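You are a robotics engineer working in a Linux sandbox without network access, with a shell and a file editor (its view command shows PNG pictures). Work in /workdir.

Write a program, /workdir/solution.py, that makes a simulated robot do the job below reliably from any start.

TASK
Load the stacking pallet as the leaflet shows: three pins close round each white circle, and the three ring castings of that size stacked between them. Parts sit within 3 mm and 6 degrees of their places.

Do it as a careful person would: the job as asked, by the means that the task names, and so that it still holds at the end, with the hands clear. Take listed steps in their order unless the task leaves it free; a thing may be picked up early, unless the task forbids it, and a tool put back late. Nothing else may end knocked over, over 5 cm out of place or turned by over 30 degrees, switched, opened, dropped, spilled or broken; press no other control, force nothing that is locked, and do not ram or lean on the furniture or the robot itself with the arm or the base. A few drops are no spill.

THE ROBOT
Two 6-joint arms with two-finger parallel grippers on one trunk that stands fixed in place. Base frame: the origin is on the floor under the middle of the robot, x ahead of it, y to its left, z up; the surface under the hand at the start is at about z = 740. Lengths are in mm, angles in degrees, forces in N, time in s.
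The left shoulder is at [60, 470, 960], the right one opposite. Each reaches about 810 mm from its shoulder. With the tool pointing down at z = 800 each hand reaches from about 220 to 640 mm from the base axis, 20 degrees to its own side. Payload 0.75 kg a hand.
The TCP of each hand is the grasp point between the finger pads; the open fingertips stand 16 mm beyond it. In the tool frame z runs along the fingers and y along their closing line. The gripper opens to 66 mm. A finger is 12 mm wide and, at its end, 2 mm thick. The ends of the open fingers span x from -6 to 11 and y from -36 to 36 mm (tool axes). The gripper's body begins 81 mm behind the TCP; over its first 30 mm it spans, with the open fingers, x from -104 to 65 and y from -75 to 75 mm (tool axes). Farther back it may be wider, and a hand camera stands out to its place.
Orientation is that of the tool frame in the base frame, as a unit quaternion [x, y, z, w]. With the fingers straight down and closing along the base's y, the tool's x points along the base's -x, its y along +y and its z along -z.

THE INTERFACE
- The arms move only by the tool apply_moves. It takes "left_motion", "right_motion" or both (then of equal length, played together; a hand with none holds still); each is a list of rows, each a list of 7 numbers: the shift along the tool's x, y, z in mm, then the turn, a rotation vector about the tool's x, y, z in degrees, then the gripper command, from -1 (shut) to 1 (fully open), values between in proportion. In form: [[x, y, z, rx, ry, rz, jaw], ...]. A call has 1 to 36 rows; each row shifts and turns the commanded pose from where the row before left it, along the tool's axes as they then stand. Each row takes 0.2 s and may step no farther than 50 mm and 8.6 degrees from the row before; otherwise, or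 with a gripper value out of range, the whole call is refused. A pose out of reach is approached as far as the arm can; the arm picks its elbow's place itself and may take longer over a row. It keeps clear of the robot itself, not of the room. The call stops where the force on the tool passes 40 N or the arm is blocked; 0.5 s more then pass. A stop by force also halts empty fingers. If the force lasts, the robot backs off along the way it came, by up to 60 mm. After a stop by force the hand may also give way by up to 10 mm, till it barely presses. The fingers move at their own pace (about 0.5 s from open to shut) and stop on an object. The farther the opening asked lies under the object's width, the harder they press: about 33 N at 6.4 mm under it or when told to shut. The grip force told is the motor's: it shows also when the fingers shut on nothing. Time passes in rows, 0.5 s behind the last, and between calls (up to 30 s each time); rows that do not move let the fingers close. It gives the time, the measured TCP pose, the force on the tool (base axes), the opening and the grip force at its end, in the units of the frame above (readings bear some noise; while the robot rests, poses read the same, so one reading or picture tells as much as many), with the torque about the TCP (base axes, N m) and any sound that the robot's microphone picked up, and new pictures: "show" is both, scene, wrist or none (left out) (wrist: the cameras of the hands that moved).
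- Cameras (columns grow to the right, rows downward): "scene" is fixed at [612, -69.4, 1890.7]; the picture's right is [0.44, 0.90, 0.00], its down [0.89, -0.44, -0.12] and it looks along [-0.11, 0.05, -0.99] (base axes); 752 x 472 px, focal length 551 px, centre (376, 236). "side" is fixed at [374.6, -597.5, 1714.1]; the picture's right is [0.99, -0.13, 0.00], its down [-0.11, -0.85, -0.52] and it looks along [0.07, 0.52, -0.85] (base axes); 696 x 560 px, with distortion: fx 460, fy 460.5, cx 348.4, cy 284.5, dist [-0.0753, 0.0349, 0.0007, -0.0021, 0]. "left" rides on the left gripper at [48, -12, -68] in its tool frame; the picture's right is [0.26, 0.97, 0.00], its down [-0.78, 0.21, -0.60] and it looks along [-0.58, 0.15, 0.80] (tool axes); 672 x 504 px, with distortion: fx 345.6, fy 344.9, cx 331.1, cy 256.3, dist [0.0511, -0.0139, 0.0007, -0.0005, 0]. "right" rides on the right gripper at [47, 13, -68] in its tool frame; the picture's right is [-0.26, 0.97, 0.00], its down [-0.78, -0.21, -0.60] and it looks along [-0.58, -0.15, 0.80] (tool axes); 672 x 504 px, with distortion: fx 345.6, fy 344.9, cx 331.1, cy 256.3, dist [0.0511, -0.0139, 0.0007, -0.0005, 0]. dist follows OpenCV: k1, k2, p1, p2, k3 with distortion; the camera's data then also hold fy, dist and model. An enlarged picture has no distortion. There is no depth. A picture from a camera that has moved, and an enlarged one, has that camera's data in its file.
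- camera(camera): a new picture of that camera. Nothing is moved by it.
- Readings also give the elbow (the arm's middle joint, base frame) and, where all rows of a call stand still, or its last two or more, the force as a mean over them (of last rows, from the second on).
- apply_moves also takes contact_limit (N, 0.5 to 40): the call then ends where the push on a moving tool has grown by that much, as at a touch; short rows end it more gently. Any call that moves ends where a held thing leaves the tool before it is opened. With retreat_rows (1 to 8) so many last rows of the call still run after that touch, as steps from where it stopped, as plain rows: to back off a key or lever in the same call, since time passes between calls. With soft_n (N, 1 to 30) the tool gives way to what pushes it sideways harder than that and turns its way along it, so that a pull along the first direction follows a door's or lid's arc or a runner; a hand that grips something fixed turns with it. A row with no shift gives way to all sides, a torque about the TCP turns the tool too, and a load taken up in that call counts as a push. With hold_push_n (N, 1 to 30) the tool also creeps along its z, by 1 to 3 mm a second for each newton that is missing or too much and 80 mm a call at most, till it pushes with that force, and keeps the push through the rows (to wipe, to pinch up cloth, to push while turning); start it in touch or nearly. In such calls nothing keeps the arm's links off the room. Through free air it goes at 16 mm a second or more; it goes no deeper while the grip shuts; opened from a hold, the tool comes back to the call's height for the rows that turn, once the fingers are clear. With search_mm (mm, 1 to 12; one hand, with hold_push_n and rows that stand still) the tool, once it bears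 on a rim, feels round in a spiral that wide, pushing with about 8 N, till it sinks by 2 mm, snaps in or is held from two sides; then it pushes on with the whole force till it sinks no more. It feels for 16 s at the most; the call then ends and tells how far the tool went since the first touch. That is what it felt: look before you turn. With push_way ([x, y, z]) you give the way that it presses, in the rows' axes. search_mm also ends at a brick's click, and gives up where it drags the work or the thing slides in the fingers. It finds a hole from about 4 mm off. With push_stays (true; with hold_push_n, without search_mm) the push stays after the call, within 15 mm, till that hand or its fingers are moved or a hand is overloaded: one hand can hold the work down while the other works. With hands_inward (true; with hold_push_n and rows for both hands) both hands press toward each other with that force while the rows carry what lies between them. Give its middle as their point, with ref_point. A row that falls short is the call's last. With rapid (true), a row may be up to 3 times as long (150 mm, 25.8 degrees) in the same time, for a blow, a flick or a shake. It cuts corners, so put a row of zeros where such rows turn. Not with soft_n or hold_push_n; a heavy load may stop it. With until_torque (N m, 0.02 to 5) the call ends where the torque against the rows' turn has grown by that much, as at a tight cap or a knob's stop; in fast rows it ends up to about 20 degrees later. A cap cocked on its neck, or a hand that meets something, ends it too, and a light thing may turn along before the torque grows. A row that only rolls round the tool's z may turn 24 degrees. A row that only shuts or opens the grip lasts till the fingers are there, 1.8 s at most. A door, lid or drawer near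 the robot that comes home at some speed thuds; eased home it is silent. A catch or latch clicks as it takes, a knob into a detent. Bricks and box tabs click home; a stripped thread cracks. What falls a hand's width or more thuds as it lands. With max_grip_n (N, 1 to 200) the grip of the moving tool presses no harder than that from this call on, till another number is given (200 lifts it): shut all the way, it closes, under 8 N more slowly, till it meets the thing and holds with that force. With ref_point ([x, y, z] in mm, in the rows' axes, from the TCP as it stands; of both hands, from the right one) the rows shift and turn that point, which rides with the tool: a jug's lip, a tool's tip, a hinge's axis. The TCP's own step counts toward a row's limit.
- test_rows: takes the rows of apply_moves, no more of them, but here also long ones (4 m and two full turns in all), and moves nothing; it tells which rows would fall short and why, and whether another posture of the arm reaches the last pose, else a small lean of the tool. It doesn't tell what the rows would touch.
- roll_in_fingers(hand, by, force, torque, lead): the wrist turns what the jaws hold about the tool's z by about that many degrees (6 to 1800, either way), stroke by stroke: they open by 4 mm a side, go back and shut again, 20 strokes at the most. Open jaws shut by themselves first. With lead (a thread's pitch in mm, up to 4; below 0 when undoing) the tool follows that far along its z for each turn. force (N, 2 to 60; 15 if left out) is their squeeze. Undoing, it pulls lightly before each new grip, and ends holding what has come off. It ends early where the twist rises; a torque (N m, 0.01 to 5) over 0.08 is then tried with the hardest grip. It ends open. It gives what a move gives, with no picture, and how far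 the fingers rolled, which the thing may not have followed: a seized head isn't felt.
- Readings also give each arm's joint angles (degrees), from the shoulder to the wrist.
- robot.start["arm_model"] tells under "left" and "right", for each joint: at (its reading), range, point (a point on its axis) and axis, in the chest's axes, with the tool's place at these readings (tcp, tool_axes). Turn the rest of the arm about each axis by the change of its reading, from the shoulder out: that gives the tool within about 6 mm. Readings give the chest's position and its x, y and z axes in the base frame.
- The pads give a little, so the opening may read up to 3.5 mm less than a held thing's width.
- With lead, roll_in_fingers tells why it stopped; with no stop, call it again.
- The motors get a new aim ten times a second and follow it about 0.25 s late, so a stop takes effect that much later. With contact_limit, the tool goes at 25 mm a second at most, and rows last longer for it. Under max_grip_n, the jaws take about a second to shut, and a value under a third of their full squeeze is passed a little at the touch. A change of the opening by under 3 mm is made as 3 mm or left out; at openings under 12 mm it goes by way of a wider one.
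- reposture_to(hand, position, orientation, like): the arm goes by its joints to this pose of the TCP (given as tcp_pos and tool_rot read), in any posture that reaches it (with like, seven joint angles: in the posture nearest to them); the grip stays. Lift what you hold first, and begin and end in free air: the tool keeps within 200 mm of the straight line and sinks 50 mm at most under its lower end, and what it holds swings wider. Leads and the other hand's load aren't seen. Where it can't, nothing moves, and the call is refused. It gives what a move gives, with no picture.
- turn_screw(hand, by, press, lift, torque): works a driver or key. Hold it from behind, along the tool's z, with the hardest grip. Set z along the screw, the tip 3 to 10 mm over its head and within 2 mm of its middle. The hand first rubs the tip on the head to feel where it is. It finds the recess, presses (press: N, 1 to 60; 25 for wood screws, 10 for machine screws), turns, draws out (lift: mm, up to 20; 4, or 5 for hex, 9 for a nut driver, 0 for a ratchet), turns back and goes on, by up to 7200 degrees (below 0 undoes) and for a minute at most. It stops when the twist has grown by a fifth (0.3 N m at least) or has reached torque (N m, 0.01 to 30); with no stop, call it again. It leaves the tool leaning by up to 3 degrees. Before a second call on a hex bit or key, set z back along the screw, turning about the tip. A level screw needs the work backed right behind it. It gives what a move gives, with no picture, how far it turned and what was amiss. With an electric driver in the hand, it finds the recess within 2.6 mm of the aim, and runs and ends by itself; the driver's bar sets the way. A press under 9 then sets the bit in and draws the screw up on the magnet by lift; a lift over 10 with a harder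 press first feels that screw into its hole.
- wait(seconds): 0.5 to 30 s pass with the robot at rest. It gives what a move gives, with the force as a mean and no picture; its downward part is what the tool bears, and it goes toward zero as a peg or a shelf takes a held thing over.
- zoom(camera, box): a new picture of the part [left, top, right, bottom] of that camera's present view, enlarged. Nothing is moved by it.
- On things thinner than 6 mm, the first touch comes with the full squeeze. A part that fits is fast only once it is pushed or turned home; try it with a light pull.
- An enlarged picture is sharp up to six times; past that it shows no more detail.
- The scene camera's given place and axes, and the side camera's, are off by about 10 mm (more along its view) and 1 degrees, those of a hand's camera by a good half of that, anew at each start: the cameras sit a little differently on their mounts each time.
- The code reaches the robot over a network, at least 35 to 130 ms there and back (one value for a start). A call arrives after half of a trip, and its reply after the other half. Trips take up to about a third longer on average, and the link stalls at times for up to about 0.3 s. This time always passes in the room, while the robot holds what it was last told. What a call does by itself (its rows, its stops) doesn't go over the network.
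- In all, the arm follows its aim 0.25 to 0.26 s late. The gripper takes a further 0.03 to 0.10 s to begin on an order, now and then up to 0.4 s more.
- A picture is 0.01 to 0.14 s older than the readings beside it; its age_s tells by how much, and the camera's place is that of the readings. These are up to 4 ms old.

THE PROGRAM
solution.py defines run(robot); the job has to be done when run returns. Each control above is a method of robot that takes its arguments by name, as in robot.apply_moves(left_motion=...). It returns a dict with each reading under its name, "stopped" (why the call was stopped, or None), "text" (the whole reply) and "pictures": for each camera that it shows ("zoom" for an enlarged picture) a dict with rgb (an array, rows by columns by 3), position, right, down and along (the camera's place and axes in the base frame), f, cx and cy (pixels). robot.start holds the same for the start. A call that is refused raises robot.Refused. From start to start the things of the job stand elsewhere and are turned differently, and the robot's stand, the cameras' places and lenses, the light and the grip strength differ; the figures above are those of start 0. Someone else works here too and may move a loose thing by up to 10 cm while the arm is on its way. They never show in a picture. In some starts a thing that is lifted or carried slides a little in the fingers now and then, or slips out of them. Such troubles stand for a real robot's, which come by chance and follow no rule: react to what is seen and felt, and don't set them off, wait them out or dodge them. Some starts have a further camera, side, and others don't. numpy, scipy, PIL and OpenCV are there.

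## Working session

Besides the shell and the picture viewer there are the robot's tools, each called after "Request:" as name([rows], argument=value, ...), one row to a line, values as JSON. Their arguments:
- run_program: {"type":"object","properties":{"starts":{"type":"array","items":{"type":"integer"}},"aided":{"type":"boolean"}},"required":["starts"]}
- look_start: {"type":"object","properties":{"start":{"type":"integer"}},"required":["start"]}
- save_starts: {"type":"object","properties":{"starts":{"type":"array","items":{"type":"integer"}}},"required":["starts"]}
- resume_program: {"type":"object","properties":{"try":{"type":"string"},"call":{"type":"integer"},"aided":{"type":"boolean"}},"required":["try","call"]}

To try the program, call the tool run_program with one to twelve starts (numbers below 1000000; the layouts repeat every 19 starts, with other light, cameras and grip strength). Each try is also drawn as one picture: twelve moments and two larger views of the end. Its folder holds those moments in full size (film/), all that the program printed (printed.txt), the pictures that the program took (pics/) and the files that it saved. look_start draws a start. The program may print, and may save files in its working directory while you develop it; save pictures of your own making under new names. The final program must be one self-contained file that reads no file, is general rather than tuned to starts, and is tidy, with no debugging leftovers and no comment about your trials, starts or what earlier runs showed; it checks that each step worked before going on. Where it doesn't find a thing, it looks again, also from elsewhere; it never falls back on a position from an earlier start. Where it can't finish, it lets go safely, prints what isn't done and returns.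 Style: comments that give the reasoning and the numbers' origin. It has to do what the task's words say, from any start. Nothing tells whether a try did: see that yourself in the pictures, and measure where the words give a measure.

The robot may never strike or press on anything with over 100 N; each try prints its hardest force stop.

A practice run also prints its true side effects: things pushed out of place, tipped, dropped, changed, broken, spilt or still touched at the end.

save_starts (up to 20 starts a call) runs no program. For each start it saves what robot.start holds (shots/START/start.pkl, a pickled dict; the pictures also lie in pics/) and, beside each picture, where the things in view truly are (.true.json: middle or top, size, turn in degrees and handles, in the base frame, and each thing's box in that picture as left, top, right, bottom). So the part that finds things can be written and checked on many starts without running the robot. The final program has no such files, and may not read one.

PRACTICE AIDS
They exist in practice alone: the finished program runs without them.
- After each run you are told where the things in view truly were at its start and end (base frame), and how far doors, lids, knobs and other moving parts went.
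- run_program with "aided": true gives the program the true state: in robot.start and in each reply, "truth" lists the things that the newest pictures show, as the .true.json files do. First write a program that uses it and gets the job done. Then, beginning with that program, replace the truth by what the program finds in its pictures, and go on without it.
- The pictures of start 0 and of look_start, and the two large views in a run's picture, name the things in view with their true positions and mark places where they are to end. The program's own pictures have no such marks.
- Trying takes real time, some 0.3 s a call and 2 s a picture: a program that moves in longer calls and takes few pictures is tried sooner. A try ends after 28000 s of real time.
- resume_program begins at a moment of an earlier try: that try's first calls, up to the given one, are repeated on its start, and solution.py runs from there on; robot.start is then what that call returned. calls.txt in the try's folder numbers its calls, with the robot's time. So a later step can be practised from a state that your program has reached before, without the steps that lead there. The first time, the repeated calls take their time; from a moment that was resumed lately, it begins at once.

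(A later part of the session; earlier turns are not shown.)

```bash
cd /workdir && cat vis.py
```

```text
from collections import namedtuple
from functools import lru_cache

import cv2
import numpy as np
from scipy.spatial import ConvexHull
from scipy.spatial.transform import Rotation

# ----------------------------------------------------------------------------
# Geometry. Lengths are mm, poses are 4 x 4 matrices.
# ----------------------------------------------------------------------------

X, Y, Z = np.eye(3)


def rot(vector):
    return cv2.Rodrigues(np.asarray(vector, float))[0]


def rotvec(matrix):
    return Rotation.from_matrix(matrix).as_rotvec()


def pose(R, p):
    T = np.eye(4)
    T[:3, :3], T[:3, 3] = R, p
    return T


def shift(p):
    return pose(np.eye(3), p)


def flat_pose(x, y, z, yaw=0.0):
    return pose(rot(Z * yaw), [x, y, z])


def twist(x):
    return pose(rot(x[:3]), x[3:])


def inv(T):
    return pose(T[:3, :3].T, -T[:3, :3].T @ T[:3, 3])


def apply(T, points):
    return np.asarray(points, float) @ T[:3, :3].T + T[:3, 3]


def norm(v):
    return np.linalg.norm(v, axis=-1)


def wrap(angle):
    return (angle + np.pi) % (2 * np.pi) - np.pi


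def turn_onto(a, b):
    """The smallest rotation that takes unit vector a to unit vector b."""
    axis = np.cross(a, b)
    return rot(axis / max(norm(axis), 1e-12) * np.arctan2(norm(axis), a @ b))


def difference(A, B):
    """The small turn and shift, in A's frame, that lead from pose A to pose B."""
    D = inv(A) @ B
    return np.r_[rotvec(D[:3, :3]), D[:3, 3]]


def adjoint(T):
    """Carries a small turn and shift from the frame T into the frame that T is given in."""
    R, p = T[:3, :3], T[:3, 3]
    return np.block([[R, np.zeros((3, 3))], [np.cross(p, R.T).T, R]])


def spread(degrees, mm):
    """A pose's covariance from its standard errors, one for all axes or one for each."""
    return np.diag(np.r_[np.radians(degrees) * np.ones(3), mm * np.ones(3)] ** 2)


def carried(T, covariance):
    return adjoint(T) @ covariance @ adjoint(T).T


def hull_of(points):
    return points[ConvexHull(points).vertices]


def around(radius, degrees):
    a = np.radians(np.asarray(degrees, float))
    return np.stack([radius * np.cos(a), radius * np.sin(a), 0 * a], -1)


# ----------------------------------------------------------------------------
# The parts' shapes, measured in enlarged pictures. Every part's frame has its
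# origin in the middle of its top face, with z up.
# ----------------------------------------------------------------------------

TABLE_Z = 740.0

RING_R = (42.0, 36.0, 30.0)  # large, medium, small: circles 1, 2, 3
BORE_R = (28.0, 24.0, 19.0)
RING_H = 16.0

# Pallet: y runs from circle 3 to circle 1. Six holes lie round each circle; the
# three close ones take the pins and leave a ring 1.2 mm of play.
PALLET_H = 24.0
PALLET_BOX = np.array([[-75.0, -173.0], [75.0, 186.0]])
CIRCLES = np.array([[0.0, 118.0, 0.0], [0.0, 0.0, 0.0], [0.0, -109.0, 0.0]])
PIN_HOLES = np.array([c + around(r + 8.2, [0, 120, -120]) for c, r in zip(CIRCLES, RING_R)])
SPARE_HOLES = np.array([c + around(r + 17.2, [180, 60, -60]) for c, r in zip(CIRCLES, RING_R)])
HOLES = np.concatenate([PIN_HOLES.reshape(-1, 3), SPARE_HOLES.reshape(-1, 3)])
HOLE_R = 6.15  # outer edge of the chamfer
LINE_WIDTH = 2.5  # the white circle; its outer edge is the ring's

# The block that holds the pins in a 3 x 3 grid.
BLOCK_HALF, BLOCK_H = 62.0, 22.0
BLOCK_HOLES = np.array([[x, y, 0.0] for x in (-44, 0, 44) for y in (-44, 0, 44)])

PIN_R, PIN_LENGTH, PIN_ABOVE = 7.0, 71.0, 55.0  # PIN_ABOVE: what stands out of a hole
PIN_TOP_R, PIN_CONE, SPIGOT_R = 3.85, 8.0, 5.0

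# Three straight edges that outline a finger for the hand's camera: tool frame,
# with y counted from the gripping face.
FINGER_EDGES = np.array([[[8.82, 1.81, 16], [16.15, 17.26, -20]],
                         [[-0.97, 0.0, 16], [8.82, 0.0, 16]],
                         [[-13.82, 3.44, -20], [-0.97, 0.0, 16]]])


# ----------------------------------------------------------------------------
# Pictures, and laying a part's outline over one.
# ----------------------------------------------------------------------------

class Picture:
    def __init__(self, data):
        rgb = cv2.GaussianBlur(np.asarray(data["rgb"], np.float32), (0, 0), 0.7)
        self.rgb = rgb
        # Logarithms and ratios, so that shade and exposure matter little.
        self.light = np.log(rgb.mean(2) + 10)
        self.green = np.log(rgb[..., 1] + 10) - np.log(rgb[..., 0] + 10)
        self.blue = np.log(rgb[..., 2] + 10) - self.light
        self.size = np.array(self.light.shape[::-1])
        self.f = np.array([data["f"], data.get("fy", data["f"])], float)
        self.c = np.array([data["cx"], data["cy"]], float) - 0.5
        self.dist = np.array(data.get("dist", np.zeros(5)), float)
        axes = np.column_stack([data["right"], data["down"], data["along"]])
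        self.pose = pose(Rotation.from_matrix(axes).as_matrix(), data["position"])
        self.free = np.ones(self.light.shape, np.uint8)  # 0 where something is known to be in the way

    def project(self, points):
        depth = np.maximum(points[..., 2], 1e-3)
        x, y = np.clip(points[..., 0] / depth, -3, 3), np.clip(points[..., 1] / depth, -3, 3)
        k1, k2, p1, p2 = self.dist[:4]
        r2 = np.minimum(x * x + y * y, 2.0)
        k = 1 + k1 * r2 + k2 * r2 * r2
        u = x * k + 2 * p1 * x * y + p2 * (r2 + 2 * x * x)
        v = y * k + 2 * p2 * x * y + p1 * (r2 + 2 * y * y)
        return np.where(points[..., 2:] > 1, np.stack([u, v], -1) * self.f + self.c, -999.0)

    def rays(self, pixels):
        K = np.array([[self.f[0], 0, self.c[0]], [0, self.f[1], self.c[1]], [0, 0, 1]])
        xy = cv2.undistortPoints(np.asarray(pixels, float).reshape(-1, 1, 2), K, self.dist)[:, 0]
        rays = np.column_stack([xy, np.ones(len(xy))])
        return rays / norm(rays)[:, None]

    def visible(self, pixels, margin=3):
        inside = np.all((pixels >= margin) & (pixels <= self.size - 1 - margin), axis=-1)
        at = np.clip(np.round(pixels), 0, self.size - 1).astype(int)
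        return inside & (self.free[at[..., 1], at[..., 0]] > 0)

    def hide(self, points, grow=4):
        """Rule out what the hull of these points (camera frame) covers."""
        points = points[points[:, 2] > 5]
        if len(points) > 2:
            hull = cv2.convexHull(np.round(self.project(points)).astype(np.int32))
            cv2.fillConvexPoly(self.free, hull, 0)
            cv2.polylines(self.free, [hull], True, 0, 2 * grow)

    def sample(self, image, pixels):
        pixels = pixels.astype(np.float32)
        return cv2.remap(image, pixels[..., 0], pixels[..., 1], cv2.INTER_LINEAR, borderMode=cv2.BORDER_REPLICATE)

    def plan_view(self, T, xs, ys):
        """The pixels that show a grid on the plane z = 0 of the frame T (to camera), and which are seen."""
        grid = np.stack([*np.meshgrid(xs, ys, indexing="ij"), np.zeros((len(xs), len(ys)))], -1)
        pixels = self.project(apply(T, grid))
        return pixels, self.visible(pixels, 1)


# An outline is three arrays: points, the direction out of the part at each, and the direction along the edge.

def circle_outline(centre, radius, n):
    degrees = (np.arange(n) + 0.5) * 360 / n
    return np.asarray(centre) + around(radius, degrees), around(1, degrees), around(1, degrees + 90)


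def line_outline(a, b, out, n):
    a, b = np.asarray(a, float), np.asarray(b, float)
    points = a + np.outer((np.arange(n) + 1) / (n + 1), b - a)
    return points, np.tile(np.asarray(out, float), (n, 1)), np.tile((b - a) / norm(b - a), (n, 1))


def join(parts):
    return [np.concatenate(x) for x in zip(*parts)]


def select(outline, keep):
    return [x[keep] for x in outline]


def outline_pixels(pic, T, outline):
    """Where the outline lies in the picture, its outward normals there, and the pixels per mm across it."""
    points, out, along = outline
    uv = pic.project(apply(T, points))
    t = pic.project(apply(T, points + 0.1 * along)) - uv
    normals = np.stack([t[:, 1], -t[:, 0]], 1) / np.maximum(norm(t), 1e-9)[:, None]
    per_mm = np.sum((pic.project(apply(T, points + 0.1 * out)) - uv) * normals, 1) * 10
    return uv, normals * np.where(per_mm < 0, -1, 1)[:, None], np.abs(per_mm)


def search_across(pic, T, outline, reach, response, least, weight=1.0):
    """Look up to `reach` pixels to both sides of each point for the peak of response(read, per_mm).

    read(image, d) gives the image d pixels outward of every place looked at.
    Returns the points, the pixels found, the normals and weights (0: nothing found).
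    """
    uv, normals, per_mm = outline_pixels(pic, T, outline)
    if len(uv) == 0:
        return outline[0], uv, normals, np.zeros(0)
    offsets = np.arange(-reach, reach + 0.1, 0.5)

    def read(image, d):
        return pic.sample(image, uv[:, None] + normals[:, None] * (offsets + d)[..., None])

    values = response(read, per_mm[:, None])
    values = values * pic.visible(uv[:, None] + normals[:, None] * offsets[:, None])
    k = np.clip(values.argmax(1), 1, len(offsets) - 2)
    a, b, c = (values[np.arange(len(k)), k + j] for j in (-1, 0, 1))
    at = offsets[k] + 0.5 * np.clip(0.5 * (a - c) / np.minimum(a - 2 * b + c, -1e-9), -0.5, 0.5)
    found = (b >= np.maximum(a, c)) & (b > least) & (a != 0) & (c != 0) & pic.visible(uv)
    return outline[0], uv + normals * at[:, None], normals, found * weight


def rise(image):
    """The response to an edge where the image is higher outside the part."""
    return lambda read, per_mm: read(image, 1.0) - read(image, -1.0)


def any_edge(pic):
    """The response to an edge of either sign, in brightness or in colour."""
    def response(read, per_mm):
        steps = [weight * rise(image)(read, per_mm) for image, weight in ((pic.light, 1), (pic.green, 1.5), (pic.blue, 1.5))]
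        return np.sqrt(np.sum(np.square(steps), 0))
    return response


def solve_pose(pic, T, matches, prior, doubt, scale, rounds=4):
    """The pose (part to camera) that lays points on their pixels, held toward `prior`.

    doubt: covariance of the prior (three angles, three lengths, in the part's frame).
    Misses beyond `scale` pixels count little. Returns the pose, each point's miss and the pose's covariance.
    """
    points, found, normals, weight = matches
    stiffness = np.linalg.inv(doubt)

    def misses(U):
        return np.sum((pic.project(apply(U, points)) - found) * normals, 1)

    for _ in range(rounds):
        r = misses(T)
        J = np.column_stack([(misses(T @ twist(s)) - r) / s.sum() for s in np.diag([1e-4] * 3 + [1e-2] * 3)])
        w = weight / (1 + (r / scale) ** 2) ** 2
        covariance = np.linalg.inv(J.T @ (J * w[:, None]) + stiffness)
        T = T @ twist(-covariance @ (J.T @ (w * r) + stiffness @ difference(prior, T)))
    return T, misses(T), covariance


def likeliest(pic, T, outline, moves, response, full):
    """Of the poses T @ move, the one that lays most of the outline on edges; `full` is a clear edge's response."""
    normals, per_mm = outline_pixels(pic, T, outline)[1:]
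    poses = T @ moves
    uv = pic.project(outline[0] @ poses[:, :3, :3].transpose(0, 2, 1) + poses[:, None, :3, 3])
    values = response(lambda image, d: pic.sample(image, uv + 2 * d * normals), per_mm)
    return poses[np.argmax(np.sum(np.clip(values, 0, full) * pic.visible(uv), 1))]


Fit = namedtuple("Fit", "pose hits share covariance")


def fit_outline(pic, T, search, prior, doubt, reaches):
    """Search and solve in turns with a shrinking reach; count the points in sight that end on an edge."""
    for reach in reaches:
        matches = search(T, reach)
        T, r, covariance = solve_pose(pic, T, matches, prior, doubt, reach / 3)
    pic.last = (T, matches, r)  # DEV
    hits = int(np.sum((matches[3] > 0) & (np.abs(r) < 1.2)))
    return Fit(T, hits, hits / max(pic.visible(pic.project(apply(T, matches[0]))).sum(), 1), covariance)


# ----------------------------------------------------------------------------
# The fingers
# ----------------------------------------------------------------------------

def finger_outline(opening):
    lines = []
    for side in (1, -1):
        for edge, out, n in zip(FINGER_EDGES, (Y + Z, -Y, -Y), (16, 6, 16)):
            a, b = (edge + Y * opening / 2) * [1, side, 1]
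            lines.append(line_outline(a, b, out * [1, side, 1], n))
    return join(lines)


def find_fingers(pic, opening, given):
    """Where the tool truly is for the hand's camera, from the black fingers' outline."""
    outline = finger_outline(opening)
    normals = outline_pixels(pic, given, outline)[1]
    # The mount is off by some 4 mm, and by more along the view: search four times as far.
    grid = np.stack(np.meshgrid(np.arange(-16, 16.1), np.arange(-16, 16.1), np.arange(-26, 26.1, 2)), -1).reshape(-1, 3)
    uv = pic.project(apply(given, outline[0])[None] + grid[:, None])
    step = pic.sample(pic.light, uv + 4 * normals) - pic.sample(pic.light, uv - 4 * normals)
    score = np.clip(step, -0.2, 0.5).sum(1)
    T = shift(grid[score >= score.max() - 0.5].mean(0)) @ given
    gray = np.exp(pic.light)
    return fit_outline(pic, T, lambda T, reach: search_across(pic, T, outline, reach, rise(gray), 8.0),
                       given, carried(inv(given), spread(0.7, 10.0)), (12, 6, 3))


def finger_shape(opening, side, heights=(16, -20, -45)):
    """Corners of a finger's cross-sections (tool frame). It is a wedge that stops growing 61 mm from its end."""
    corners = []
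    for z in heights:
        run = min(16 - z, 61) / 36
        for x in (8.8 + 7.4 * run, -1.0 - 12.9 * run):
            corners += [[x, side * (opening / 2 + y), z] for y in (3.0 * run, min(1.8 + 15.5 * run, 27))]
    return np.array(corners)


def hide_fingers(pic, eye, opening):
    for side in (1, -1):
        pic.hide(apply(eye, finger_shape(opening, side)))
        pic.hide(apply(eye, [[x, side * (opening / 2 + y), z] for x in (-25, 28) for y in (3, 28) for z in (-42, -55)]))


# ----------------------------------------------------------------------------
# The pallet
# ----------------------------------------------------------------------------

def best_placing(image, stamps):
    """Slide each stamp (odd size) over the image: (score, row, column, stamp number) of the best fit."""
    best = (-np.inf,)
    for n, stamp in enumerate(stamps):
        score = cv2.filter2D(image, -1, stamp.astype(np.float32), borderType=cv2.BORDER_CONSTANT)
        i, j = np.unravel_index(score.argmax(), score.shape)
        best = max(best, (score[i, j], i, j, n))
    return best


def find_pallet(pic, camera):
    """The pallet's pose from a far view, by the pattern of its dark holes; None if it isn't seen."""
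    step, z = 2.0, TABLE_Z + PALLET_H
    xs, ys = np.arange(230, 850, step), np.arange(-560, 560, step)
    pixels, seen = pic.plan_view(inv(camera) @ shift(Z * z), xs, ys)
    light = pic.sample(pic.light, pixels)
    filled = cv2.morphologyEx(light, cv2.MORPH_CLOSE, cv2.getStructuringElement(cv2.MORPH_ELLIPSE, (9, 9)))
    dark = np.clip(cv2.GaussianBlur(filled - light, (0, 0), 1.5), 0, 0.45) / 0.45 * seen
    n = 95  # cells: room for the hole farthest from the middle
    dark = np.pad(dark, n).astype(np.float32)
    best = (0,)
    for yaw in np.radians(np.arange(-180, 180, 1.5)):
        cells = np.round(apply(flat_pose(0, 0, 0, yaw), HOLES)[:, :2] / step).astype(int) + n
        score = sum(dark[i:i + len(xs), j:j + len(ys)] for i, j in cells)
        # Of placings that score alike, take the one amid them.
        i, j = np.unravel_index(cv2.GaussianBlur(score, (0, 0), 1.0).argmax(), score.shape)
        best = max(best, (score[i - 1:i + 2, j - 1:j + 2].sum() / 9, xs[i], ys[j], yaw))
    return flat_pose(best[1], best[2], z, best[3]) if best[0] > 0.55 * len(HOLES) else None


def dark_spots(pic):
    """Middles and lengths (pixels) of the dark ellipses in a picture."""
    half = cv2.resize(pic.light, None, fx=0.5, fy=0.5, interpolation=cv2.INTER_AREA)
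    filled = cv2.morphologyEx(half, cv2.MORPH_CLOSE, cv2.getStructuringElement(cv2.MORPH_ELLIPSE, (31, 31)))
    depth = cv2.resize(filled, tuple(pic.size)) - pic.light
    spots = []
    for level in (0.35, 0.6):
        for contour in cv2.findContours((depth > level).astype(np.uint8), cv2.RETR_LIST, cv2.CHAIN_APPROX_NONE)[0]:
            if len(contour) >= 10:
                centre, axes, _ = cv2.fitEllipse(contour)
                round_enough = cv2.contourArea(contour) > 0.85 * np.pi / 4 * axes[0] * axes[1] and axes[0] > 0.2 * axes[1]
                if round_enough and all(norm(np.subtract(centre, s[:2])) > s[2] / 2 for s in spots):
                    spots.append([*centre, axes[1]])
    return np.array(spots).reshape(-1, 3)


def match_holes(pic, prior, doubt, holes):
    """Try each dark spot as each hole near it; return the pose that explains most spots, or None."""
    spots = dark_spots(pic)
    if len(spots) < 3:
        return None
    best, best_score = None, 2.0
    expected = apply(prior, holes)
    rays = pic.rays(spots[:, :2])
    both_ways = np.tile(np.eye(2), (len(holes), 1))
    for hole, point in zip(holes, expected):
        if not pic.visible(pic.project(point), -40):
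            continue
        way = point / norm(point)
        gate = (5 + 2.5 * np.sqrt(np.trace(carried(shift(-hole), doubt)[3:, 3:]))) / norm(point)
        for ray in rays[rays @ way > np.cos(gate)]:
            T = pose(turn_onto(way, ray), 0) @ prior
            for reach in (9.0, 6.0, 3.0):
                points = apply(T, holes)
                per_mm = pic.f[0] / np.maximum(points[:, 2], 1)
                gap = norm(pic.project(points)[:, None] - spots[:, :2]) / per_mm[:, None]
                gap[np.abs(np.log(spots[:, 2] / (2 * HOLE_R * per_mm[:, None]))) > 0.6] = np.inf
                near = gap.min(1) < reach
                if near.sum() < 3:
                    break
                matches = (np.repeat(holes, 2, 0), np.repeat(spots[gap.argmin(1), :2], 2, 0), both_ways, np.repeat(near / 2, 2))
                T, r, _ = solve_pose(pic, T, matches, prior, doubt, 3 * reach, rounds=2)
            else:
                d = difference(prior, T)
                score = np.sum(near / (1 + (norm(r.reshape(-1, 2)) / per_mm) ** 2)) - 0.05 * d @ np.linalg.solve(doubt, d)
                if score > best_score:
                    best, best_score = T, score
    return best


def white_line(pic):
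    def response(read, per_mm):
        half = LINE_WIDTH / 2 * per_mm + 1.0
        middle = (read(pic.light, 0.0) + read(pic.light, half / 2) + read(pic.light, -half / 2)) / 3
        a, b = read(pic.light, half + 1), read(pic.light, -half - 1)
        return middle - (a + b) / 2 - 0.5 * np.maximum(np.abs(a - b) - 0.06, 0) * 2
    return response


def fit_pallet(pic, T, prior, doubt, holes, reaches=(6, 3, 2)):
    """Refine the pallet's pose (to camera) on its white circles and the rims of these holes."""
    circles = join([circle_outline(c, r - LINE_WIDTH / 2, 72) for c, r in zip(CIRCLES, RING_R)])
    rims = join([circle_outline(h, HOLE_R, 20) for h in holes])
    # The far half of a chamfer faces the camera and may be as light as the top: there the dark begins 1 mm lower and farther in.
    sight = rims[0] - inv(T)[:3, 3]
    facing = np.sum(sight * rims[1], 1) / norm(sight)
    rims[0] = rims[0] - np.outer(facing > 0, Z) - rims[1] * (facing > 0)[:, None]
    weight = np.where(facing < -0.15, 0.5, 0.1)

    def search(T, reach):
        return join([search_across(pic, T, circles, reach, white_line(pic), 0.03),
                     search_across(pic, T, rims, reach, rise(pic.light), 0.12, weight)])

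    return fit_outline(pic, T, search, prior, doubt, reaches)


# ----------------------------------------------------------------------------
# Loose things on the green mat
# ----------------------------------------------------------------------------

def mat_map(pic, pixels, seen):
    """+1 where the plan view shows something other than the mat, -1 on the mat, 0 where unseen."""
    green = pic.sample(pic.green, pixels)
    # The mat is the greenest thing about, by 0.25 to 0.45; its level changes with the light, so take it from nearby.
    smooth = cv2.blur(np.where(seen, green, -1).astype(np.float32), (5, 5))
    mat = cv2.blur(cv2.dilate(smooth, np.ones((71, 71), np.uint8)), (21, 21))
    return (np.clip((mat - 0.19 - green) / 0.07, -1, 1) * seen).astype(np.float32)


def stamp_grid(half, step):
    line = np.arange(-int(half / step), int(half / step) + 1) * step
    return np.stack(np.meshgrid(line, line, indexing="ij"), -1)


def block_outline(eye_point):
    """The block's edges against the mat as seen from this point: the foot of a side that shows, else its top."""
    lines = []
    for out in around(1, [0, 90, 180, 270]):
        along = np.cross(Z, out) * (BLOCK_HALF - 5)
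        middle = out * BLOCK_HALF - Z * BLOCK_H * (eye_point @ out > BLOCK_HALF)
        lines.append(line_outline(middle - along, middle + along, out, 30))
    return join(lines)


def find_block(pic, camera, centre, reach, pallet):
    """The block's rough pose within `reach` of centre, as a wooden square with mat round it; and how well it fits."""
    step, z = 2.0, TABLE_Z + BLOCK_H / 2
    xs, ys = (np.arange(c - reach - 90, c + reach + 90, step) for c in centre[:2])
    pixels, seen = pic.plan_view(inv(camera) @ shift(Z * z), xs, ys)
    grid = np.stack([*np.meshgrid(xs, ys, indexing="ij"), np.full(seen.shape, z)], -1)
    seen = seen & (box_gap(apply(inv(pallet), grid)[..., :2], PALLET_BOX) > 8)
    other = mat_map(pic, pixels, seen)
    # The robot and its plate aren't green either, but they are darker than the mat.
    light = pic.sample(pic.light, pixels)
    if np.any(other < 0):
        other[(other > 0) & (light < np.median(light[other < 0]) - 0.25)] = 0
    yaws = np.radians(np.arange(-45, 45, 2.0))
    stamps = []
    for yaw in yaws:
        d = np.abs(stamp_grid(116, step) @ rot(Z * yaw)[:2, :2]).max(-1) - BLOCK_HALF
        stamps.append(np.where(d < 0, np.where(d > -20, 1.0, 0.3), -1.0 * (d < 18)))
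    score, i, j, n = best_placing(other, stamps)
    return flat_pose(xs[i], ys[j], TABLE_Z + BLOCK_H, yaws[n]), score / np.abs(stamps[n]).sum()


def box_gap(xy, box):
    return norm(np.maximum(np.maximum(box[0] - xy, xy - box[1]), 0))


def fit_block(pic, T, prior, doubt, reaches):
    def search(T, reach):
        return search_across(pic, T, block_outline(inv(T)[:3, 3]), reach, rise(pic.green), 0.06)

    return fit_outline(pic, T, search, prior, doubt, reaches)


def ring_outline(size, eye_point, n=60):
    """A ring's edges against what lies behind it, as seen from this point of its frame."""
    outer = list(circle_outline([0, 0, 0], RING_R[size], n))
    outer[0] = outer[0] - np.outer(np.sum((eye_point - outer[0]) * outer[1], 1) > 0, Z * RING_H)
    inner = list(circle_outline([0, 0, 0], BORE_R[size], n * 2 // 3))
    inner[1] = -inner[1]
    low = np.sum((eye_point - inner[0]) * inner[1], 1) > 0
    inner[0] = inner[0] - np.outer(low, Z * RING_H)
    # An edge of the bore counts only where the line of sight passes the bore's other end too.
    sight = inner[0] - eye_point
    other_end = eye_point + sight * ((np.where(low, 0, -RING_H) - eye_point[2]) / sight[:, 2])[:, None]
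    return join([outer, select(inner, norm(other_end[:, :2]) < BORE_R[size] - 1)])


def fit_ring(pic, T, size, prior, doubt, reaches, image=None, least=0.06):
    """Refine a ring's pose (to camera)."""
    def search(T, reach):
        return search_across(pic, T, ring_outline(size, inv(T)[:3, 3]), reach, rise(pic.green if image is None else image), least)

    return fit_outline(pic, T, search, prior, doubt, reaches)


def ring_candidates(pic, camera, xs, ys, size):
    """Places where a ring of this size may lie, the likeliest first."""
    step, radius, bore = xs[1] - xs[0], RING_R[size], BORE_R[size]
    pixels, seen = pic.plan_view(inv(camera) @ shift(Z * (TABLE_Z + RING_H / 2)), xs, ys)
    d = norm(stamp_grid(radius + 18, step))
    zones = [np.abs(d - (radius + bore) / 2) < 5, d < bore - 7, np.abs(d - radius - 11) < 5]
    stamp = sum(zone * share / zone.sum() for zone, share in zip(zones, (0.5, -0.25, -0.25)))
    score = cv2.filter2D(mat_map(pic, pixels, seen), -1, stamp.astype(np.float32), borderType=cv2.BORDER_CONSTANT)
    peak = np.argwhere((score >= cv2.dilate(score, np.ones((15, 15), np.uint8))) & (score > 0.3))
    found = []
    for i, j in sorted(peak.tolist(), key=lambda ij: -score[ij[0], ij[1]]):
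        if all(np.hypot(xs[i] - T[0, 3], ys[j] - T[1, 3]) > 20 for T in found):
            found.append(flat_pose(xs[i], ys[j], TABLE_Z + RING_H))
    return found


def find_rings(pic, camera):
    """All rings that lie on the mat in a far view, as (size, middle of the top face)."""
    xs, ys = np.arange(200, 950, 2.0), np.arange(-750, 750, 2.0)
    fits = []
    for size in range(3):
        for guess in ring_candidates(pic, camera, xs, ys, size):
            prior = inv(camera) @ guess
            fit = fit_ring(pic, prior, size, prior, spread(0.05, np.array([5, 5, 1])), (3, 2, 1.5))
            if fit.share > 0.7 and fit.hits > 45:
                fits.append((fit.share, size, (camera @ fit.pose)[:3, 3]))
    rings = []
    for _, size, p in sorted(fits, key=lambda fit: -fit[0]):
        if all(norm(p - q) > 40 for _, q in rings):
            rings.append((size, p))
    return rings


# ----------------------------------------------------------------------------
# Pins
# ----------------------------------------------------------------------------

def pin_outline(eye_point, spigot=True):
    """A pin's silhouette as seen from this point of its frame; without the spigot if that is in a hole."""
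    bearing, distance = np.degrees(np.arctan2(eye_point[1], eye_point[0])), norm(eye_point[:2])
    stretches = [(0, PIN_TOP_R, -PIN_CONE, PIN_R, 5), (-PIN_CONE, PIN_R, -PIN_ABOVE, PIN_R, 20)]
    rims = [(0, PIN_TOP_R, Z, (-1) ** (eye_point[2] > 0), np.arange(-60, 61, 20)),
            (-PIN_ABOVE, PIN_R, -Z, (-1) ** (eye_point[2] < -PIN_ABOVE), np.array([-80, -65, -50, 50, 65, 80]))]
    if spigot:
        stretches.append((-PIN_ABOVE - 3, SPIGOT_R, -PIN_LENGTH, SPIGOT_R, 6))
        rims.append((-PIN_LENGTH, SPIGOT_R, -Z, (-1) ** (eye_point[2] < -PIN_LENGTH), np.arange(-60, 61, 15)))
    parts = []
    for z0, r0, z1, r1, n in stretches:
        cosine = (r0 + (r1 - r0) * (eye_point[2] - z0) / (z1 - z0)) / distance
        if abs(cosine) < 1:
            for out in around(1, bearing + np.degrees(np.arccos(cosine)) * np.array([1, -1])):
                parts.append(line_outline(out * r0 + Z * z0, out * r1 + Z * z1, out, n))
    for z, radius, _, near, degrees in rims:
        degrees = bearing + degrees + 180 * (near < 0)
        parts.append((around(radius, degrees) + Z * z, around(1, degrees), around(1, degrees + 90)))
    return join(parts)


def fit_pin(pic, T, prior, doubt, reaches, spigot=True):
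    """Refine a pin's pose (to camera). It mirrors what is round it, so its edges may be of any sign."""
    def search(T, reach):
        return search_across(pic, T, pin_outline(inv(T)[:3, 3], spigot), reach, any_edge(pic), 0.025)

    return fit_outline(pic, T, search, prior, doubt, reaches)


GRIP_POINT = np.array([4.0, 0.0, 11.0])  # the middle of the pads (tool frame)
# How a pin may have shifted between the pads: it turns about the closing line and slides both ways.
PIN_SLIPS = np.array([shift([x, 0, z - 20]) @ pose(rot(Y * np.radians(turn)), 0) @ shift(Z * 20)
                      for x in np.arange(-6, 6.1, 2) for z in np.arange(-16, 9, 1.0) for turn in np.arange(-12, 12.1, 3)])


def find_held_pin(pic, eye, hold, search):
    """The pose (to camera) of the pin in the fingers, which keep it in their middle plane."""
    held = inv(hold)
    axis = held[:3, 2] * [1, 0, 1] / norm(held[::2, 2])
    prior = eye @ pose(np.column_stack([np.cross(Y, axis), Y, axis]), held[:3, 3] * [1, 0, 1])
    T = prior
    if search:
        T = likeliest(pic, prior, pin_outline(inv(prior)[:3, 3]), PIN_SLIPS, any_edge(pic), 0.15)
    doubt = carried(shift(-Z * 20), spread(np.array([1.5, 4, 0.1]), np.array([3, 0.5, 5])))
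    return fit_pin(pic, T, prior, doubt, (7, 4, 2.5))
```

```bash
cd /workdir && cat plan.py job.py
```

```text
# ----------------------------------------------------------------------------
# Planning: which arm, leaning how far and which way, has room and reach.
# ----------------------------------------------------------------------------

# size: 0 to 2 for a ring, None for a pin. The masses (kg) are those of steel and iron of that shape.
class Part:
    def __init__(self, name, size, radius, height, mass):
        self.name, self.size, self.radius, self.height, self.mass = name, size, radius, height, mass
        self.hull = cylinder(radius, 0, -height)


def cylinder(radius, top, bottom, n=16):
    rim = around(radius, np.arange(n) * 360 / n)
    return np.vstack([rim + Z * top, rim + Z * bottom])


PIN = Part("pin", None, PIN_R, PIN_LENGTH, 0.07)
RINGS = [Part(name + " ring", size, RING_R[size], RING_H, 7.2e-6 * np.pi * (RING_R[size] ** 2 - BORE_R[size] ** 2) * RING_H)
         for size, name in enumerate(("large", "medium", "small"))]

PICK_OPENING = 32.0  # 9 mm to spare on either side of a pin or a ring's wall
TILTS = np.radians(np.arange(0, 43, 3))  # beyond 42 degrees the hand's camera is lower than the fingers


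def holds(part):
    """The ways to hold a part, as poses of the tool in the part's frame."""
    for tilt in TILTS:
        R = tool_axes(0, tilt)
        if part is PIN:
            # The pads' middle 20 mm below the top, which leaves them the straight part of the shank.
            yield pose(R, [0, 0, -20] - R @ [4, 0, 11])
        else:
            # One finger in the bore, its lowest corner 2.5 mm off the table. A leaning finger crosses
            # the wall on a slant, so it goes in that much ahead of the ring's middle.
            for side in (1, -1):
                corner = [7 * np.tan(tilt) - 5 * np.cos(2 * tilt), side * (part.radius + BORE_R[part.size] - 2) / 2, 2.5 - RING_H]
                yield pose(R, corner - R @ [8.8, 0, 16])


def box_points(xs, ys, zs, step=7.0):
    lines = [np.linspace(a, b, int(abs(b - a) / step) + 2) for a, b in (xs, ys, zs)]
    grid = np.stack(np.meshgrid(*lines, indexing="ij"), -1)
    shell = np.ones(grid.shape[:3], bool)
    shell[1:-1, 1:-1, 1:-1] = False
    return grid[shell]


@lru_cache(maxsize=None)
def hand_points(opening, camera_side):
    """Points on the gripper's surface (tool frame): fingers, their carriages, rail, housing and camera."""
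    parts = [box_points((-35, 40), (-75, 75), (-111, -75)), box_points((-104, -35), (-30, 30), (-150, -81), 10.0),
             box_points((38, 68), (-2 * camera_side, 27 * camera_side), (-111, -61), 5.0)]
    for side in (1, -1):
        parts.append(box_points((-27, 33), (side * opening / 2, side * (opening / 2 + 28)), (-81, -50)))
        for z in np.arange(16, -50, -3.0):
            a, b, d, c = finger_shape(opening, side, [z])
            parts += [np.linspace(p, q, int(norm(q - p) / 3) + 1, endpoint=False) for p, q in ((a, b), (b, c), (c, d), (d, a))]
    return np.vstack(parts)


class Ground:
    """Maps (1 mm cells) of the height that the hand must stay above, with all things grown by each margin."""
    MARGINS = (1.5, 3.5, 9.0)
    CORNER, SHAPE = np.array([100, -760]), (850, 1520)

    def __init__(self, slabs, pins, rings):
        """slabs: corners of flat tops. pins: middles of tops. rings: (part, middle of the top)."""
        maps = []
        for margin in self.MARGINS:
            heights = np.full(self.SHAPE, TABLE_Z, np.float32)
            things = [(corners[0, 2], corners, 0, 0) for corners in slabs]
            things += [(p[2] + margin - 2, p, PIN_R + margin, -1) for p in pins]
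            things += [(p[2], p, (part.radius + BORE_R[part.size]) / 2, part.radius - BORE_R[part.size] + 2 * margin)
                       for part, p in rings]
            for top, place, radius, width in sorted(things, key=lambda thing: thing[0]):
                cells = np.round((place[..., :2] - self.CORNER)[..., ::-1] * 16).astype(np.int32)
                if radius:
                    cv2.circle(heights, cells.tolist(), round(radius * 16), float(top), round(width), shift=4)
                else:
                    cv2.fillConvexPoly(heights, cells, float(top), shift=4)
                    cv2.polylines(heights, [cells], True, float(top), round(2 * margin), shift=4)
            maps.append(heights)
        self.heights = np.stack(maps, -1)

    def shortfall(self, tools, points):
        """For each tool pose and each margin, by how much the hand is too low."""
        points = points[apply(tools[0], points)[:, 2] < SAFE_Z]
        at = points @ tools[:, :3, :3].transpose(0, 2, 1) + tools[:, None, :3, 3]
        cells = np.clip(np.round(at[..., :2] - self.CORNER).astype(int), 0, np.subtract(self.SHAPE, 1))
        return np.max(self.heights[cells[..., 0], cells[..., 1]] - at[..., 2:], axis=1, initial=0)


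Stance = namedtuple("Stance", "cost heading drop")


def best_stance(arm, ground, hold, place, openings, may_drop=0.0):
    """The heading from which the arm best has a part, held so, upright at this place.

    may_drop: how far above the place the hand may have to stop for want of room.
    """
    bearing = np.arctan2(*(place - arm.shoulder)[1::-1])
    headings = bearing + np.radians(np.arange(-120, 121, 4))
    tools = np.array([flat_pose(*place, heading) @ hold for heading in headings])
    radial = tools[len(tools) // 2]
    to_read = inv(radial) @ arm.to_read(radial)
    up = SAFE_Z - TABLE_Z
    strain = np.max([arm.strain(T @ to_read) for T in (tools, shift(Z * up) @ tools, tools @ shift(Z * up / radial[2, 2]))], axis=0)
    easy = strain < 1
    if not easy.any():
        return Stance(np.inf, bearing, 0.0)
    points = np.vstack([hand_points(opening, -arm.outward) for opening in openings])
    low = ground.shortfall(tools[easy], points)
    drop = np.minimum(low[:, 1], may_drop)
    low = np.clip(low - drop[:, None], 0, 10)
    # Counted alike: an arm at half its strain, a margin of 3.5 mm not kept, and a fall of 8 mm.
    cost = 4 * strain[easy] ** 2 + low @ [0, 0.1, 0.04] + drop / 8 + 0.1 * (headings[easy] - bearing) ** 2
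    cost[low[:, 0] > 0] = np.inf
    best = cost.argmin()
    return Stance(cost[best], headings[easy][best], drop[best])


# ----------------------------------------------------------------------------
# The job
# ----------------------------------------------------------------------------

# A place where a part stands or is to stand.
# kind: "block" or "pallet" (with the hole's number), "stack" (the circle's number) or "mat" (x, y).
Site = namedtuple("Site", "kind at")


def corners_of(box):
    (x0, y0), (x1, y1) = box
    return np.array([[x0, y0, 0], [x1, y0, 0], [x1, y1, 0], [x0, y1, 0]], float)


def flattened(T, z):
    return flat_pose(T[0, 3], T[1, 3], z, np.arctan2(T[1, 0], T[0, 0]))


def box_round(pic, camera, point, half):
    """The box in a picture that shows `half` mm round a point."""
    p = apply(inv(camera), point)
    uv, w = pic.project(p), half * pic.f[0] / p[2]
    return np.r_[np.maximum(uv - w, 0), np.minimum(uv + w, pic.size)].astype(int).tolist()


class Job:
    def __init__(self, robot):
        self.robot = robot
        self.arms = [Arm(robot, "left"), Arm(robot, "right")]
        self.pallet = self.block = self.scene_error = None
        self.things = []  # (part, site) of all parts that aren't in a hand

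    # -- What stands where

    def place_of(self, site):
        """The middle of the top of a part at this site; on a stack, of the next ring."""
        if site.kind == "block":
            return apply(self.block, BLOCK_HOLES[site.at] + Z * PIN_ABOVE)
        if site.kind == "pallet":
            return apply(self.pallet, HOLES[site.at] + Z * PIN_ABOVE)
        if site.kind == "stack":
            return apply(self.pallet, CIRCLES[site.at[0]] + Z * RING_H * (site.at[1] + 1))
        return np.array([*site.at, TABLE_Z + RING_H])

    def slabs(self):
        clamps = [apply(self.pallet, corners_of([[60, y - 16], [106, y + 16]]) + Z * 14) for y in (-143, 154)]
        return [apply(self.pallet, corners_of(PALLET_BOX)), apply(self.block, corners_of(np.outer([-1, 1], [BLOCK_HALF] * 2))), *clamps]

    def ground(self, without=None):
        things = [(part, self.place_of(site)) for part, site in self.things if site != without]
        return Ground(self.slabs(), [p for part, p in things if part is PIN], [t for t in things if t[0] is not PIN])

    def look(self, arm, but=None, pic=None):
        """A picture by the hand, with the fingers, their load and the parts (but one) ruled out."""
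        pic, view = pic or arm.look(), inv(arm.camera)
        for part, site in self.things:
            if site != but:
                pic.hide(apply(view @ shift(self.place_of(site)), part.hull * [1.15, 1.15, 0.8 if part is PIN else 1]))
        return pic

    # -- Finding things

    def survey(self):
        """Find everything in the scene camera's view."""
        for arm in self.arms:
            arm.park()
        scene = Picture(self.robot.camera(camera="scene")["pictures"]["scene"])
        P = find_pallet(scene, scene.pose)
        near = Picture(self.robot.zoom(camera="scene", box=box_round(scene, scene.pose, P[:3, 3], 170))["pictures"]["zoom"])
        prior = inv(near.pose) @ P
        T = match_holes(near, prior, spread(2, 4), HOLES)
        fit = fit_pallet(near, T, prior, carried(inv(prior), spread(1.5, 25)), HOLES)
        self.pallet, self.scene_view = P, fit.pose
        note("scene", None, scene, view=fit.pose)  # DEV
        return scene

    def first_look(self, arm, anchor):
        place = apply(self.pallet, CIRCLES[0 if arm.name == "left" else 2])
        heading = np.arctan2(*(place - arm.shoulder)[1::-1])
        arm.travel(pose(tool_axes(heading, 0.3), place + Z * 150 - rot(Z * heading) @ X * 60))
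        pic = arm.look(False)
        fingers = find_fingers(pic, arm.opening, arm.eye)
        arm.eye = fingers.pose
        hide_fingers(pic, arm.eye, arm.opening)
        prior, doubt = inv(arm.camera) @ self.pallet, spread(3, 25)
        fit = fit_pallet(pic, match_holes(pic, prior, doubt, HOLES), prior, doubt, HOLES)
        if anchor:
            seen = apply(arm.camera @ fit.pose, CIRCLES[2])
            self.pallet = shift((seen - place) * [1, 1, 0]) @ self.pallet
        arm.doubt(self.pallet)
        arm.learn(self.pallet, fit)
        print("first", arm.name, round(fingers.share, 2), fit.hits, round(fit.share, 2))  # DEV
        note("first", arm, pic, P=self.pallet)  # DEV

    def see_held(self, arm, pic, search):
        if arm.part is PIN:
            fit = find_held_pin(pic, arm.eye, arm.hold, search)
            d = difference(arm.eye @ inv(arm.hold), fit.pose)  # DEV
            print("  held", fit.hits, round(fit.share, 2), np.degrees(d[:3]), d[3:])  # DEV
            if fit.share > 0.6:
                arm.hold = inv(fit.pose) @ arm.eye
        note("held", arm, pic, hold=arm.hold, part=arm.part.name)  # DEV

    def see_pallet(self, arm):
        if arm.part is not None:
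            pic = arm.look()
            self.see_held(arm, pic, True)
        pic = self.look(arm, pic=pic if arm.part else None)
        if arm.part is not None:
            pic.hide(apply(arm.eye @ inv(arm.hold), arm.part.hull * 1.1))
        holes = HOLES[[k for k in range(len(HOLES)) if (PIN, Site("pallet", k)) not in self.things]]
        prior, doubt = inv(arm.camera) @ self.pallet, 4 * arm.doubt(self.pallet)
        T = match_holes(pic, prior, doubt, holes)
        fit = fit_pallet(pic, prior if T is None else T, prior, doubt, holes)
        before = arm.tool  # DEV
        if fit.share > 0.6 and fit.hits > 25:
            arm.learn(self.pallet, fit)
        d = difference(before, arm.tool)  # DEV
        print("  pallet", T is not None, fit.hits, round(fit.share, 2), np.degrees(d[:3]), d[3:])  # DEV
        note("pallet", arm, pic, P=self.pallet, hold=arm.hold, part=arm.part and arm.part.name)  # DEV

    def see_block(self, arm, search):
        pic = self.look(arm)
        pic.hide(apply(inv(arm.camera) @ self.pallet, np.vstack([corners_of(PALLET_BOX), corners_of(PALLET_BOX) - Z * PALLET_H])), 8)
        loose = spread(np.array([0.05, 0.05, 3 if search else 0.5]), np.array([8, 8, 0.2]) if search else np.array([1, 1, 0.2]))
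        if search:
            self.block = find_block(pic, arm.camera, self.block[:3, 3], 40, self.pallet)[0]
        prior = inv(arm.camera) @ self.block
        fit = fit_block(pic, prior, prior, 4 * arm.doubt(self.block) + loose, (20, 10, 5, 2.5))
        arm.learn(self.block, fit, loose)
        d = difference(self.block, arm.camera @ fit.pose)  # DEV
        self.block = flattened(arm.camera @ fit.pose, TABLE_Z + BLOCK_H)
        print("  block", fit.hits, round(fit.share, 2), np.degrees(d[:3]), d[3:])  # DEV
        note("block", arm, pic, B=self.block)  # DEV

    def see_ring(self, arm, part, site, search):
        pic = self.look(arm, site)
        place = shift(self.place_of(site))
        loose = spread(0.05, np.array([6, 6, 0.2]) if search else np.array([1, 1, 0.2]))
        doubt = 4 * arm.doubt(place) + loose
        guesses = [place]
        if search:
            guesses = ring_candidates(pic, arm.camera, *(np.arange(c - 190, c + 190, 2.0) for c in site.at), part.size)
        fits = []
        for guess in guesses:
            prior = inv(arm.camera) @ guess
            fit = fit_ring(pic, prior, part.size, prior, doubt, (16, 8, 4, 2.5))
            if fit.share > 0.6 and fit.hits > 30:
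                fits.append((norm((guess - place)[:3, 3]), guess, fit))
        if not fits:
            note("noring", arm, pic)  # DEV
            raise Trouble("no ring")
        _, guess, fit = min(fits, key=lambda f: f[0])
        arm.learn(guess, fit, loose)
        seen = Site("mat", tuple((arm.camera @ fit.pose)[:2, 3]))
        d = difference(place, arm.camera @ fit.pose)  # DEV
        print("  ring", fit.hits, round(fit.share, 2), np.degrees(d[:3]), d[3:])  # DEV
        note("ring", arm, pic, size=part.size, place=self.place_of(seen))  # DEV
        self.things[self.things.index((part, site))] = (part, seen)
        return seen

    # -- Planning

    def stance(self, arm, ground, part, hold, site, picking):
        width = 2 * PIN_R if part is PIN else part.radius - BORE_R[part.size] + 2
        openings = (width, PICK_OPENING if picking else width + 8)
        return best_stance(arm, ground, hold, self.place_of(site), openings, 45.0 * (site.kind == "stack" and not picking))

    def best_move(self, part, sources, targets):
        """(cost, arm, hold, source, target) of the easiest way to take the part from any source to any target."""
        best = (np.inf,)
        for source in sources:
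            ground = self.ground(source)
            for arm in self.arms:
                for hold in holds(part):
                    cost = 1.5 * (1 + hold[2, 2])
                    place = [self.stance(arm, ground, part, hold, target, False).cost for target in targets]
                    cost += min(place)
                    if cost < best[0]:
                        cost += self.stance(arm, ground, part, hold, source, True).cost
                    if cost < best[0]:
                        best = (cost, arm, hold, source, targets[int(np.argmin(place))])
        return best

    # -- Handling

    def pick(self, arm, part, hold, site):
        for other in self.arms:
            if other is not arm:
                other.park()
        stance = self.stance(arm, self.ground(site), part, hold, site, True)
        goal = lambda up: flat_pose(*(self.place_of(site) + Z * up), stance.heading) @ hold
        print("pick", part.name, site, arm.name, "tilt %.0f" % np.degrees(np.arccos(-hold[2, 2])), stance)  # DEV
        arm.jaw = MAX_OPENING
        arm.travel(arm.backed(goal(0)))
        for first in (True, False):
            if site.kind == "block":
                self.see_block(arm, first)
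            elif site.kind == "pallet":
                self.see_pallet(arm)
            else:
                site = self.see_ring(arm, part, site, first)
            if first:
                stance = self.stance(arm, self.ground(site), part, hold, site, True)
                arm.jaw = PICK_OPENING
                arm.travel(goal(32 if part is PIN else 24))
        point = apply(inv(hold), [0, 0, -20]) if part is PIN else np.array([4, 0, 11])
        arm.settle(goal(0), 1.0, point, 8)
        note("pregrip", arm, arm.look(), hold=hold, part=part.name, place=self.place_of(site))  # DEV
        before = arm.tool
        arm.grip(0)
        print("  closed", arm.opening, arm.reply[arm.name + "_finger_force"], difference(before, arm.tool)[3:], arm.force)  # DEV
        if arm.opening < 6:
            raise Trouble("empty")
        self.things.remove((part, site))
        arm.part, arm.hold = part, hold
        note("grip", arm, arm.look(), hold=hold, part=part.name)  # DEV
        arm.line(shift(Z * 30) @ arm.tool, 6)
        print("  lifted", arm.opening, arm.force)  # DEV
        self.see_held(arm, arm.look(), True)

    def put(self, arm, site):
        part = arm.part
        stance = self.stance(arm, self.ground(), part, arm.hold, site, False)
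        print("put", site, stance)  # DEV
        goal = lambda up: flat_pose(*(self.place_of(site) + Z * up), stance.heading) @ arm.hold
        point = apply(inv(arm.hold), [0, 0, -part.height])
        arm.travel(arm.backed(goal(0)))
        if site.kind != "mat":
            self.see_pallet(arm)
        above = {"pallet": PIN_LENGTH - PIN_ABOVE + 5, "stack": PIN_ABOVE - RING_H * site.at[1] + 6 if site.kind == "stack" else 0, "mat": 10}[site.kind]
        arm.travel(goal(above + 3))
        if site.kind != "mat":
            self.see_pallet(arm)
            arm.settle(goal(above), 0.5, point, 4)
            note("hover", arm, arm.look(), hold=arm.hold, part=part.name, P=self.pallet)  # DEV
        arm.line(goal(stance.drop - (3 if stance.drop < 1 else 0)), 3, free=False)
        print("  in?", np.array(arm.miss(goal(stance.drop), point)), arm.force, arm.opening)  # DEV
        note("in", arm, arm.look(), hold=arm.hold, part=part.name, P=self.pallet)  # DEV
        arm.part = None
        arm.grip(arm.opening + 10)
        self.things.append((part, site))
        arm.line(arm.raised(arm.tool))
        note("out", arm, arm.look(), P=self.pallet)  # DEV

    def bring(self, part, sources, target):
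        t0 = time.process_time()  # DEV
        direct = self.best_move(part, sources, [target])
        route = [direct]
        if direct[0] > 3:
            if part is PIN:
                rests = [Site("pallet", k) for k in range(9, 18)]
            else:
                rests = [Site("mat", tuple(apply(self.pallet, [x, y, 0])[:2])) for x in (-150, -200) for y in (-60, 0, 60)]
            for rest in rests:
                second = self.best_move(part, [rest], [target])
                if second[0] + 2 < sum(m[0] for m in route) + 2 * (len(route) - 1):
                    first = self.best_move(part, sources, [rest])
                    if first[0] + second[0] + 2 < sum(m[0] for m in route) + 2 * (len(route) - 1):
                        route = [first, second]
        print("route", [round(m[0], 1) for m in route], round(direct[0], 1), "%.1f s" % (time.process_time() - t0))  # DEV
        for _, arm, hold, source, site in route:
            self.pick(arm, part, hold, source)
            self.put(arm, site)


def run(robot):
    job = Job(robot)
    for arm in job.arms:
        arm.reposture(arm.read)
    scene = job.survey()
    job.first_look(job.arms[1], True)
    job.arms[1].park()
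    job.first_look(job.arms[0], False)
    camera = job.pallet @ inv(job.scene_view)
    job.block = find_block(scene, camera, [450, 0], 450, job.pallet)[0]
    job.things = [(PIN, Site("block", k)) for k in range(9)] + [(RINGS[s], Site("mat", tuple(p[:2]))) for s, p in find_rings(scene, camera)]
    print(len(job.things))
    for k in (3, 4, 5):
        free = [site for part, site in job.things if site.kind == "block"]
        free.sort(key=lambda s: norm(job.place_of(s) - job.arms[1].shoulder))
        job.bring(PIN, free[:2], Site("pallet", k))
    for n in range(3):
        job.bring(RINGS[1], [site for part, site in job.things if site.kind == "mat" and part is RINGS[1]], Site("stack", (1, n)))
    for arm in job.arms:
        arm.park()
```

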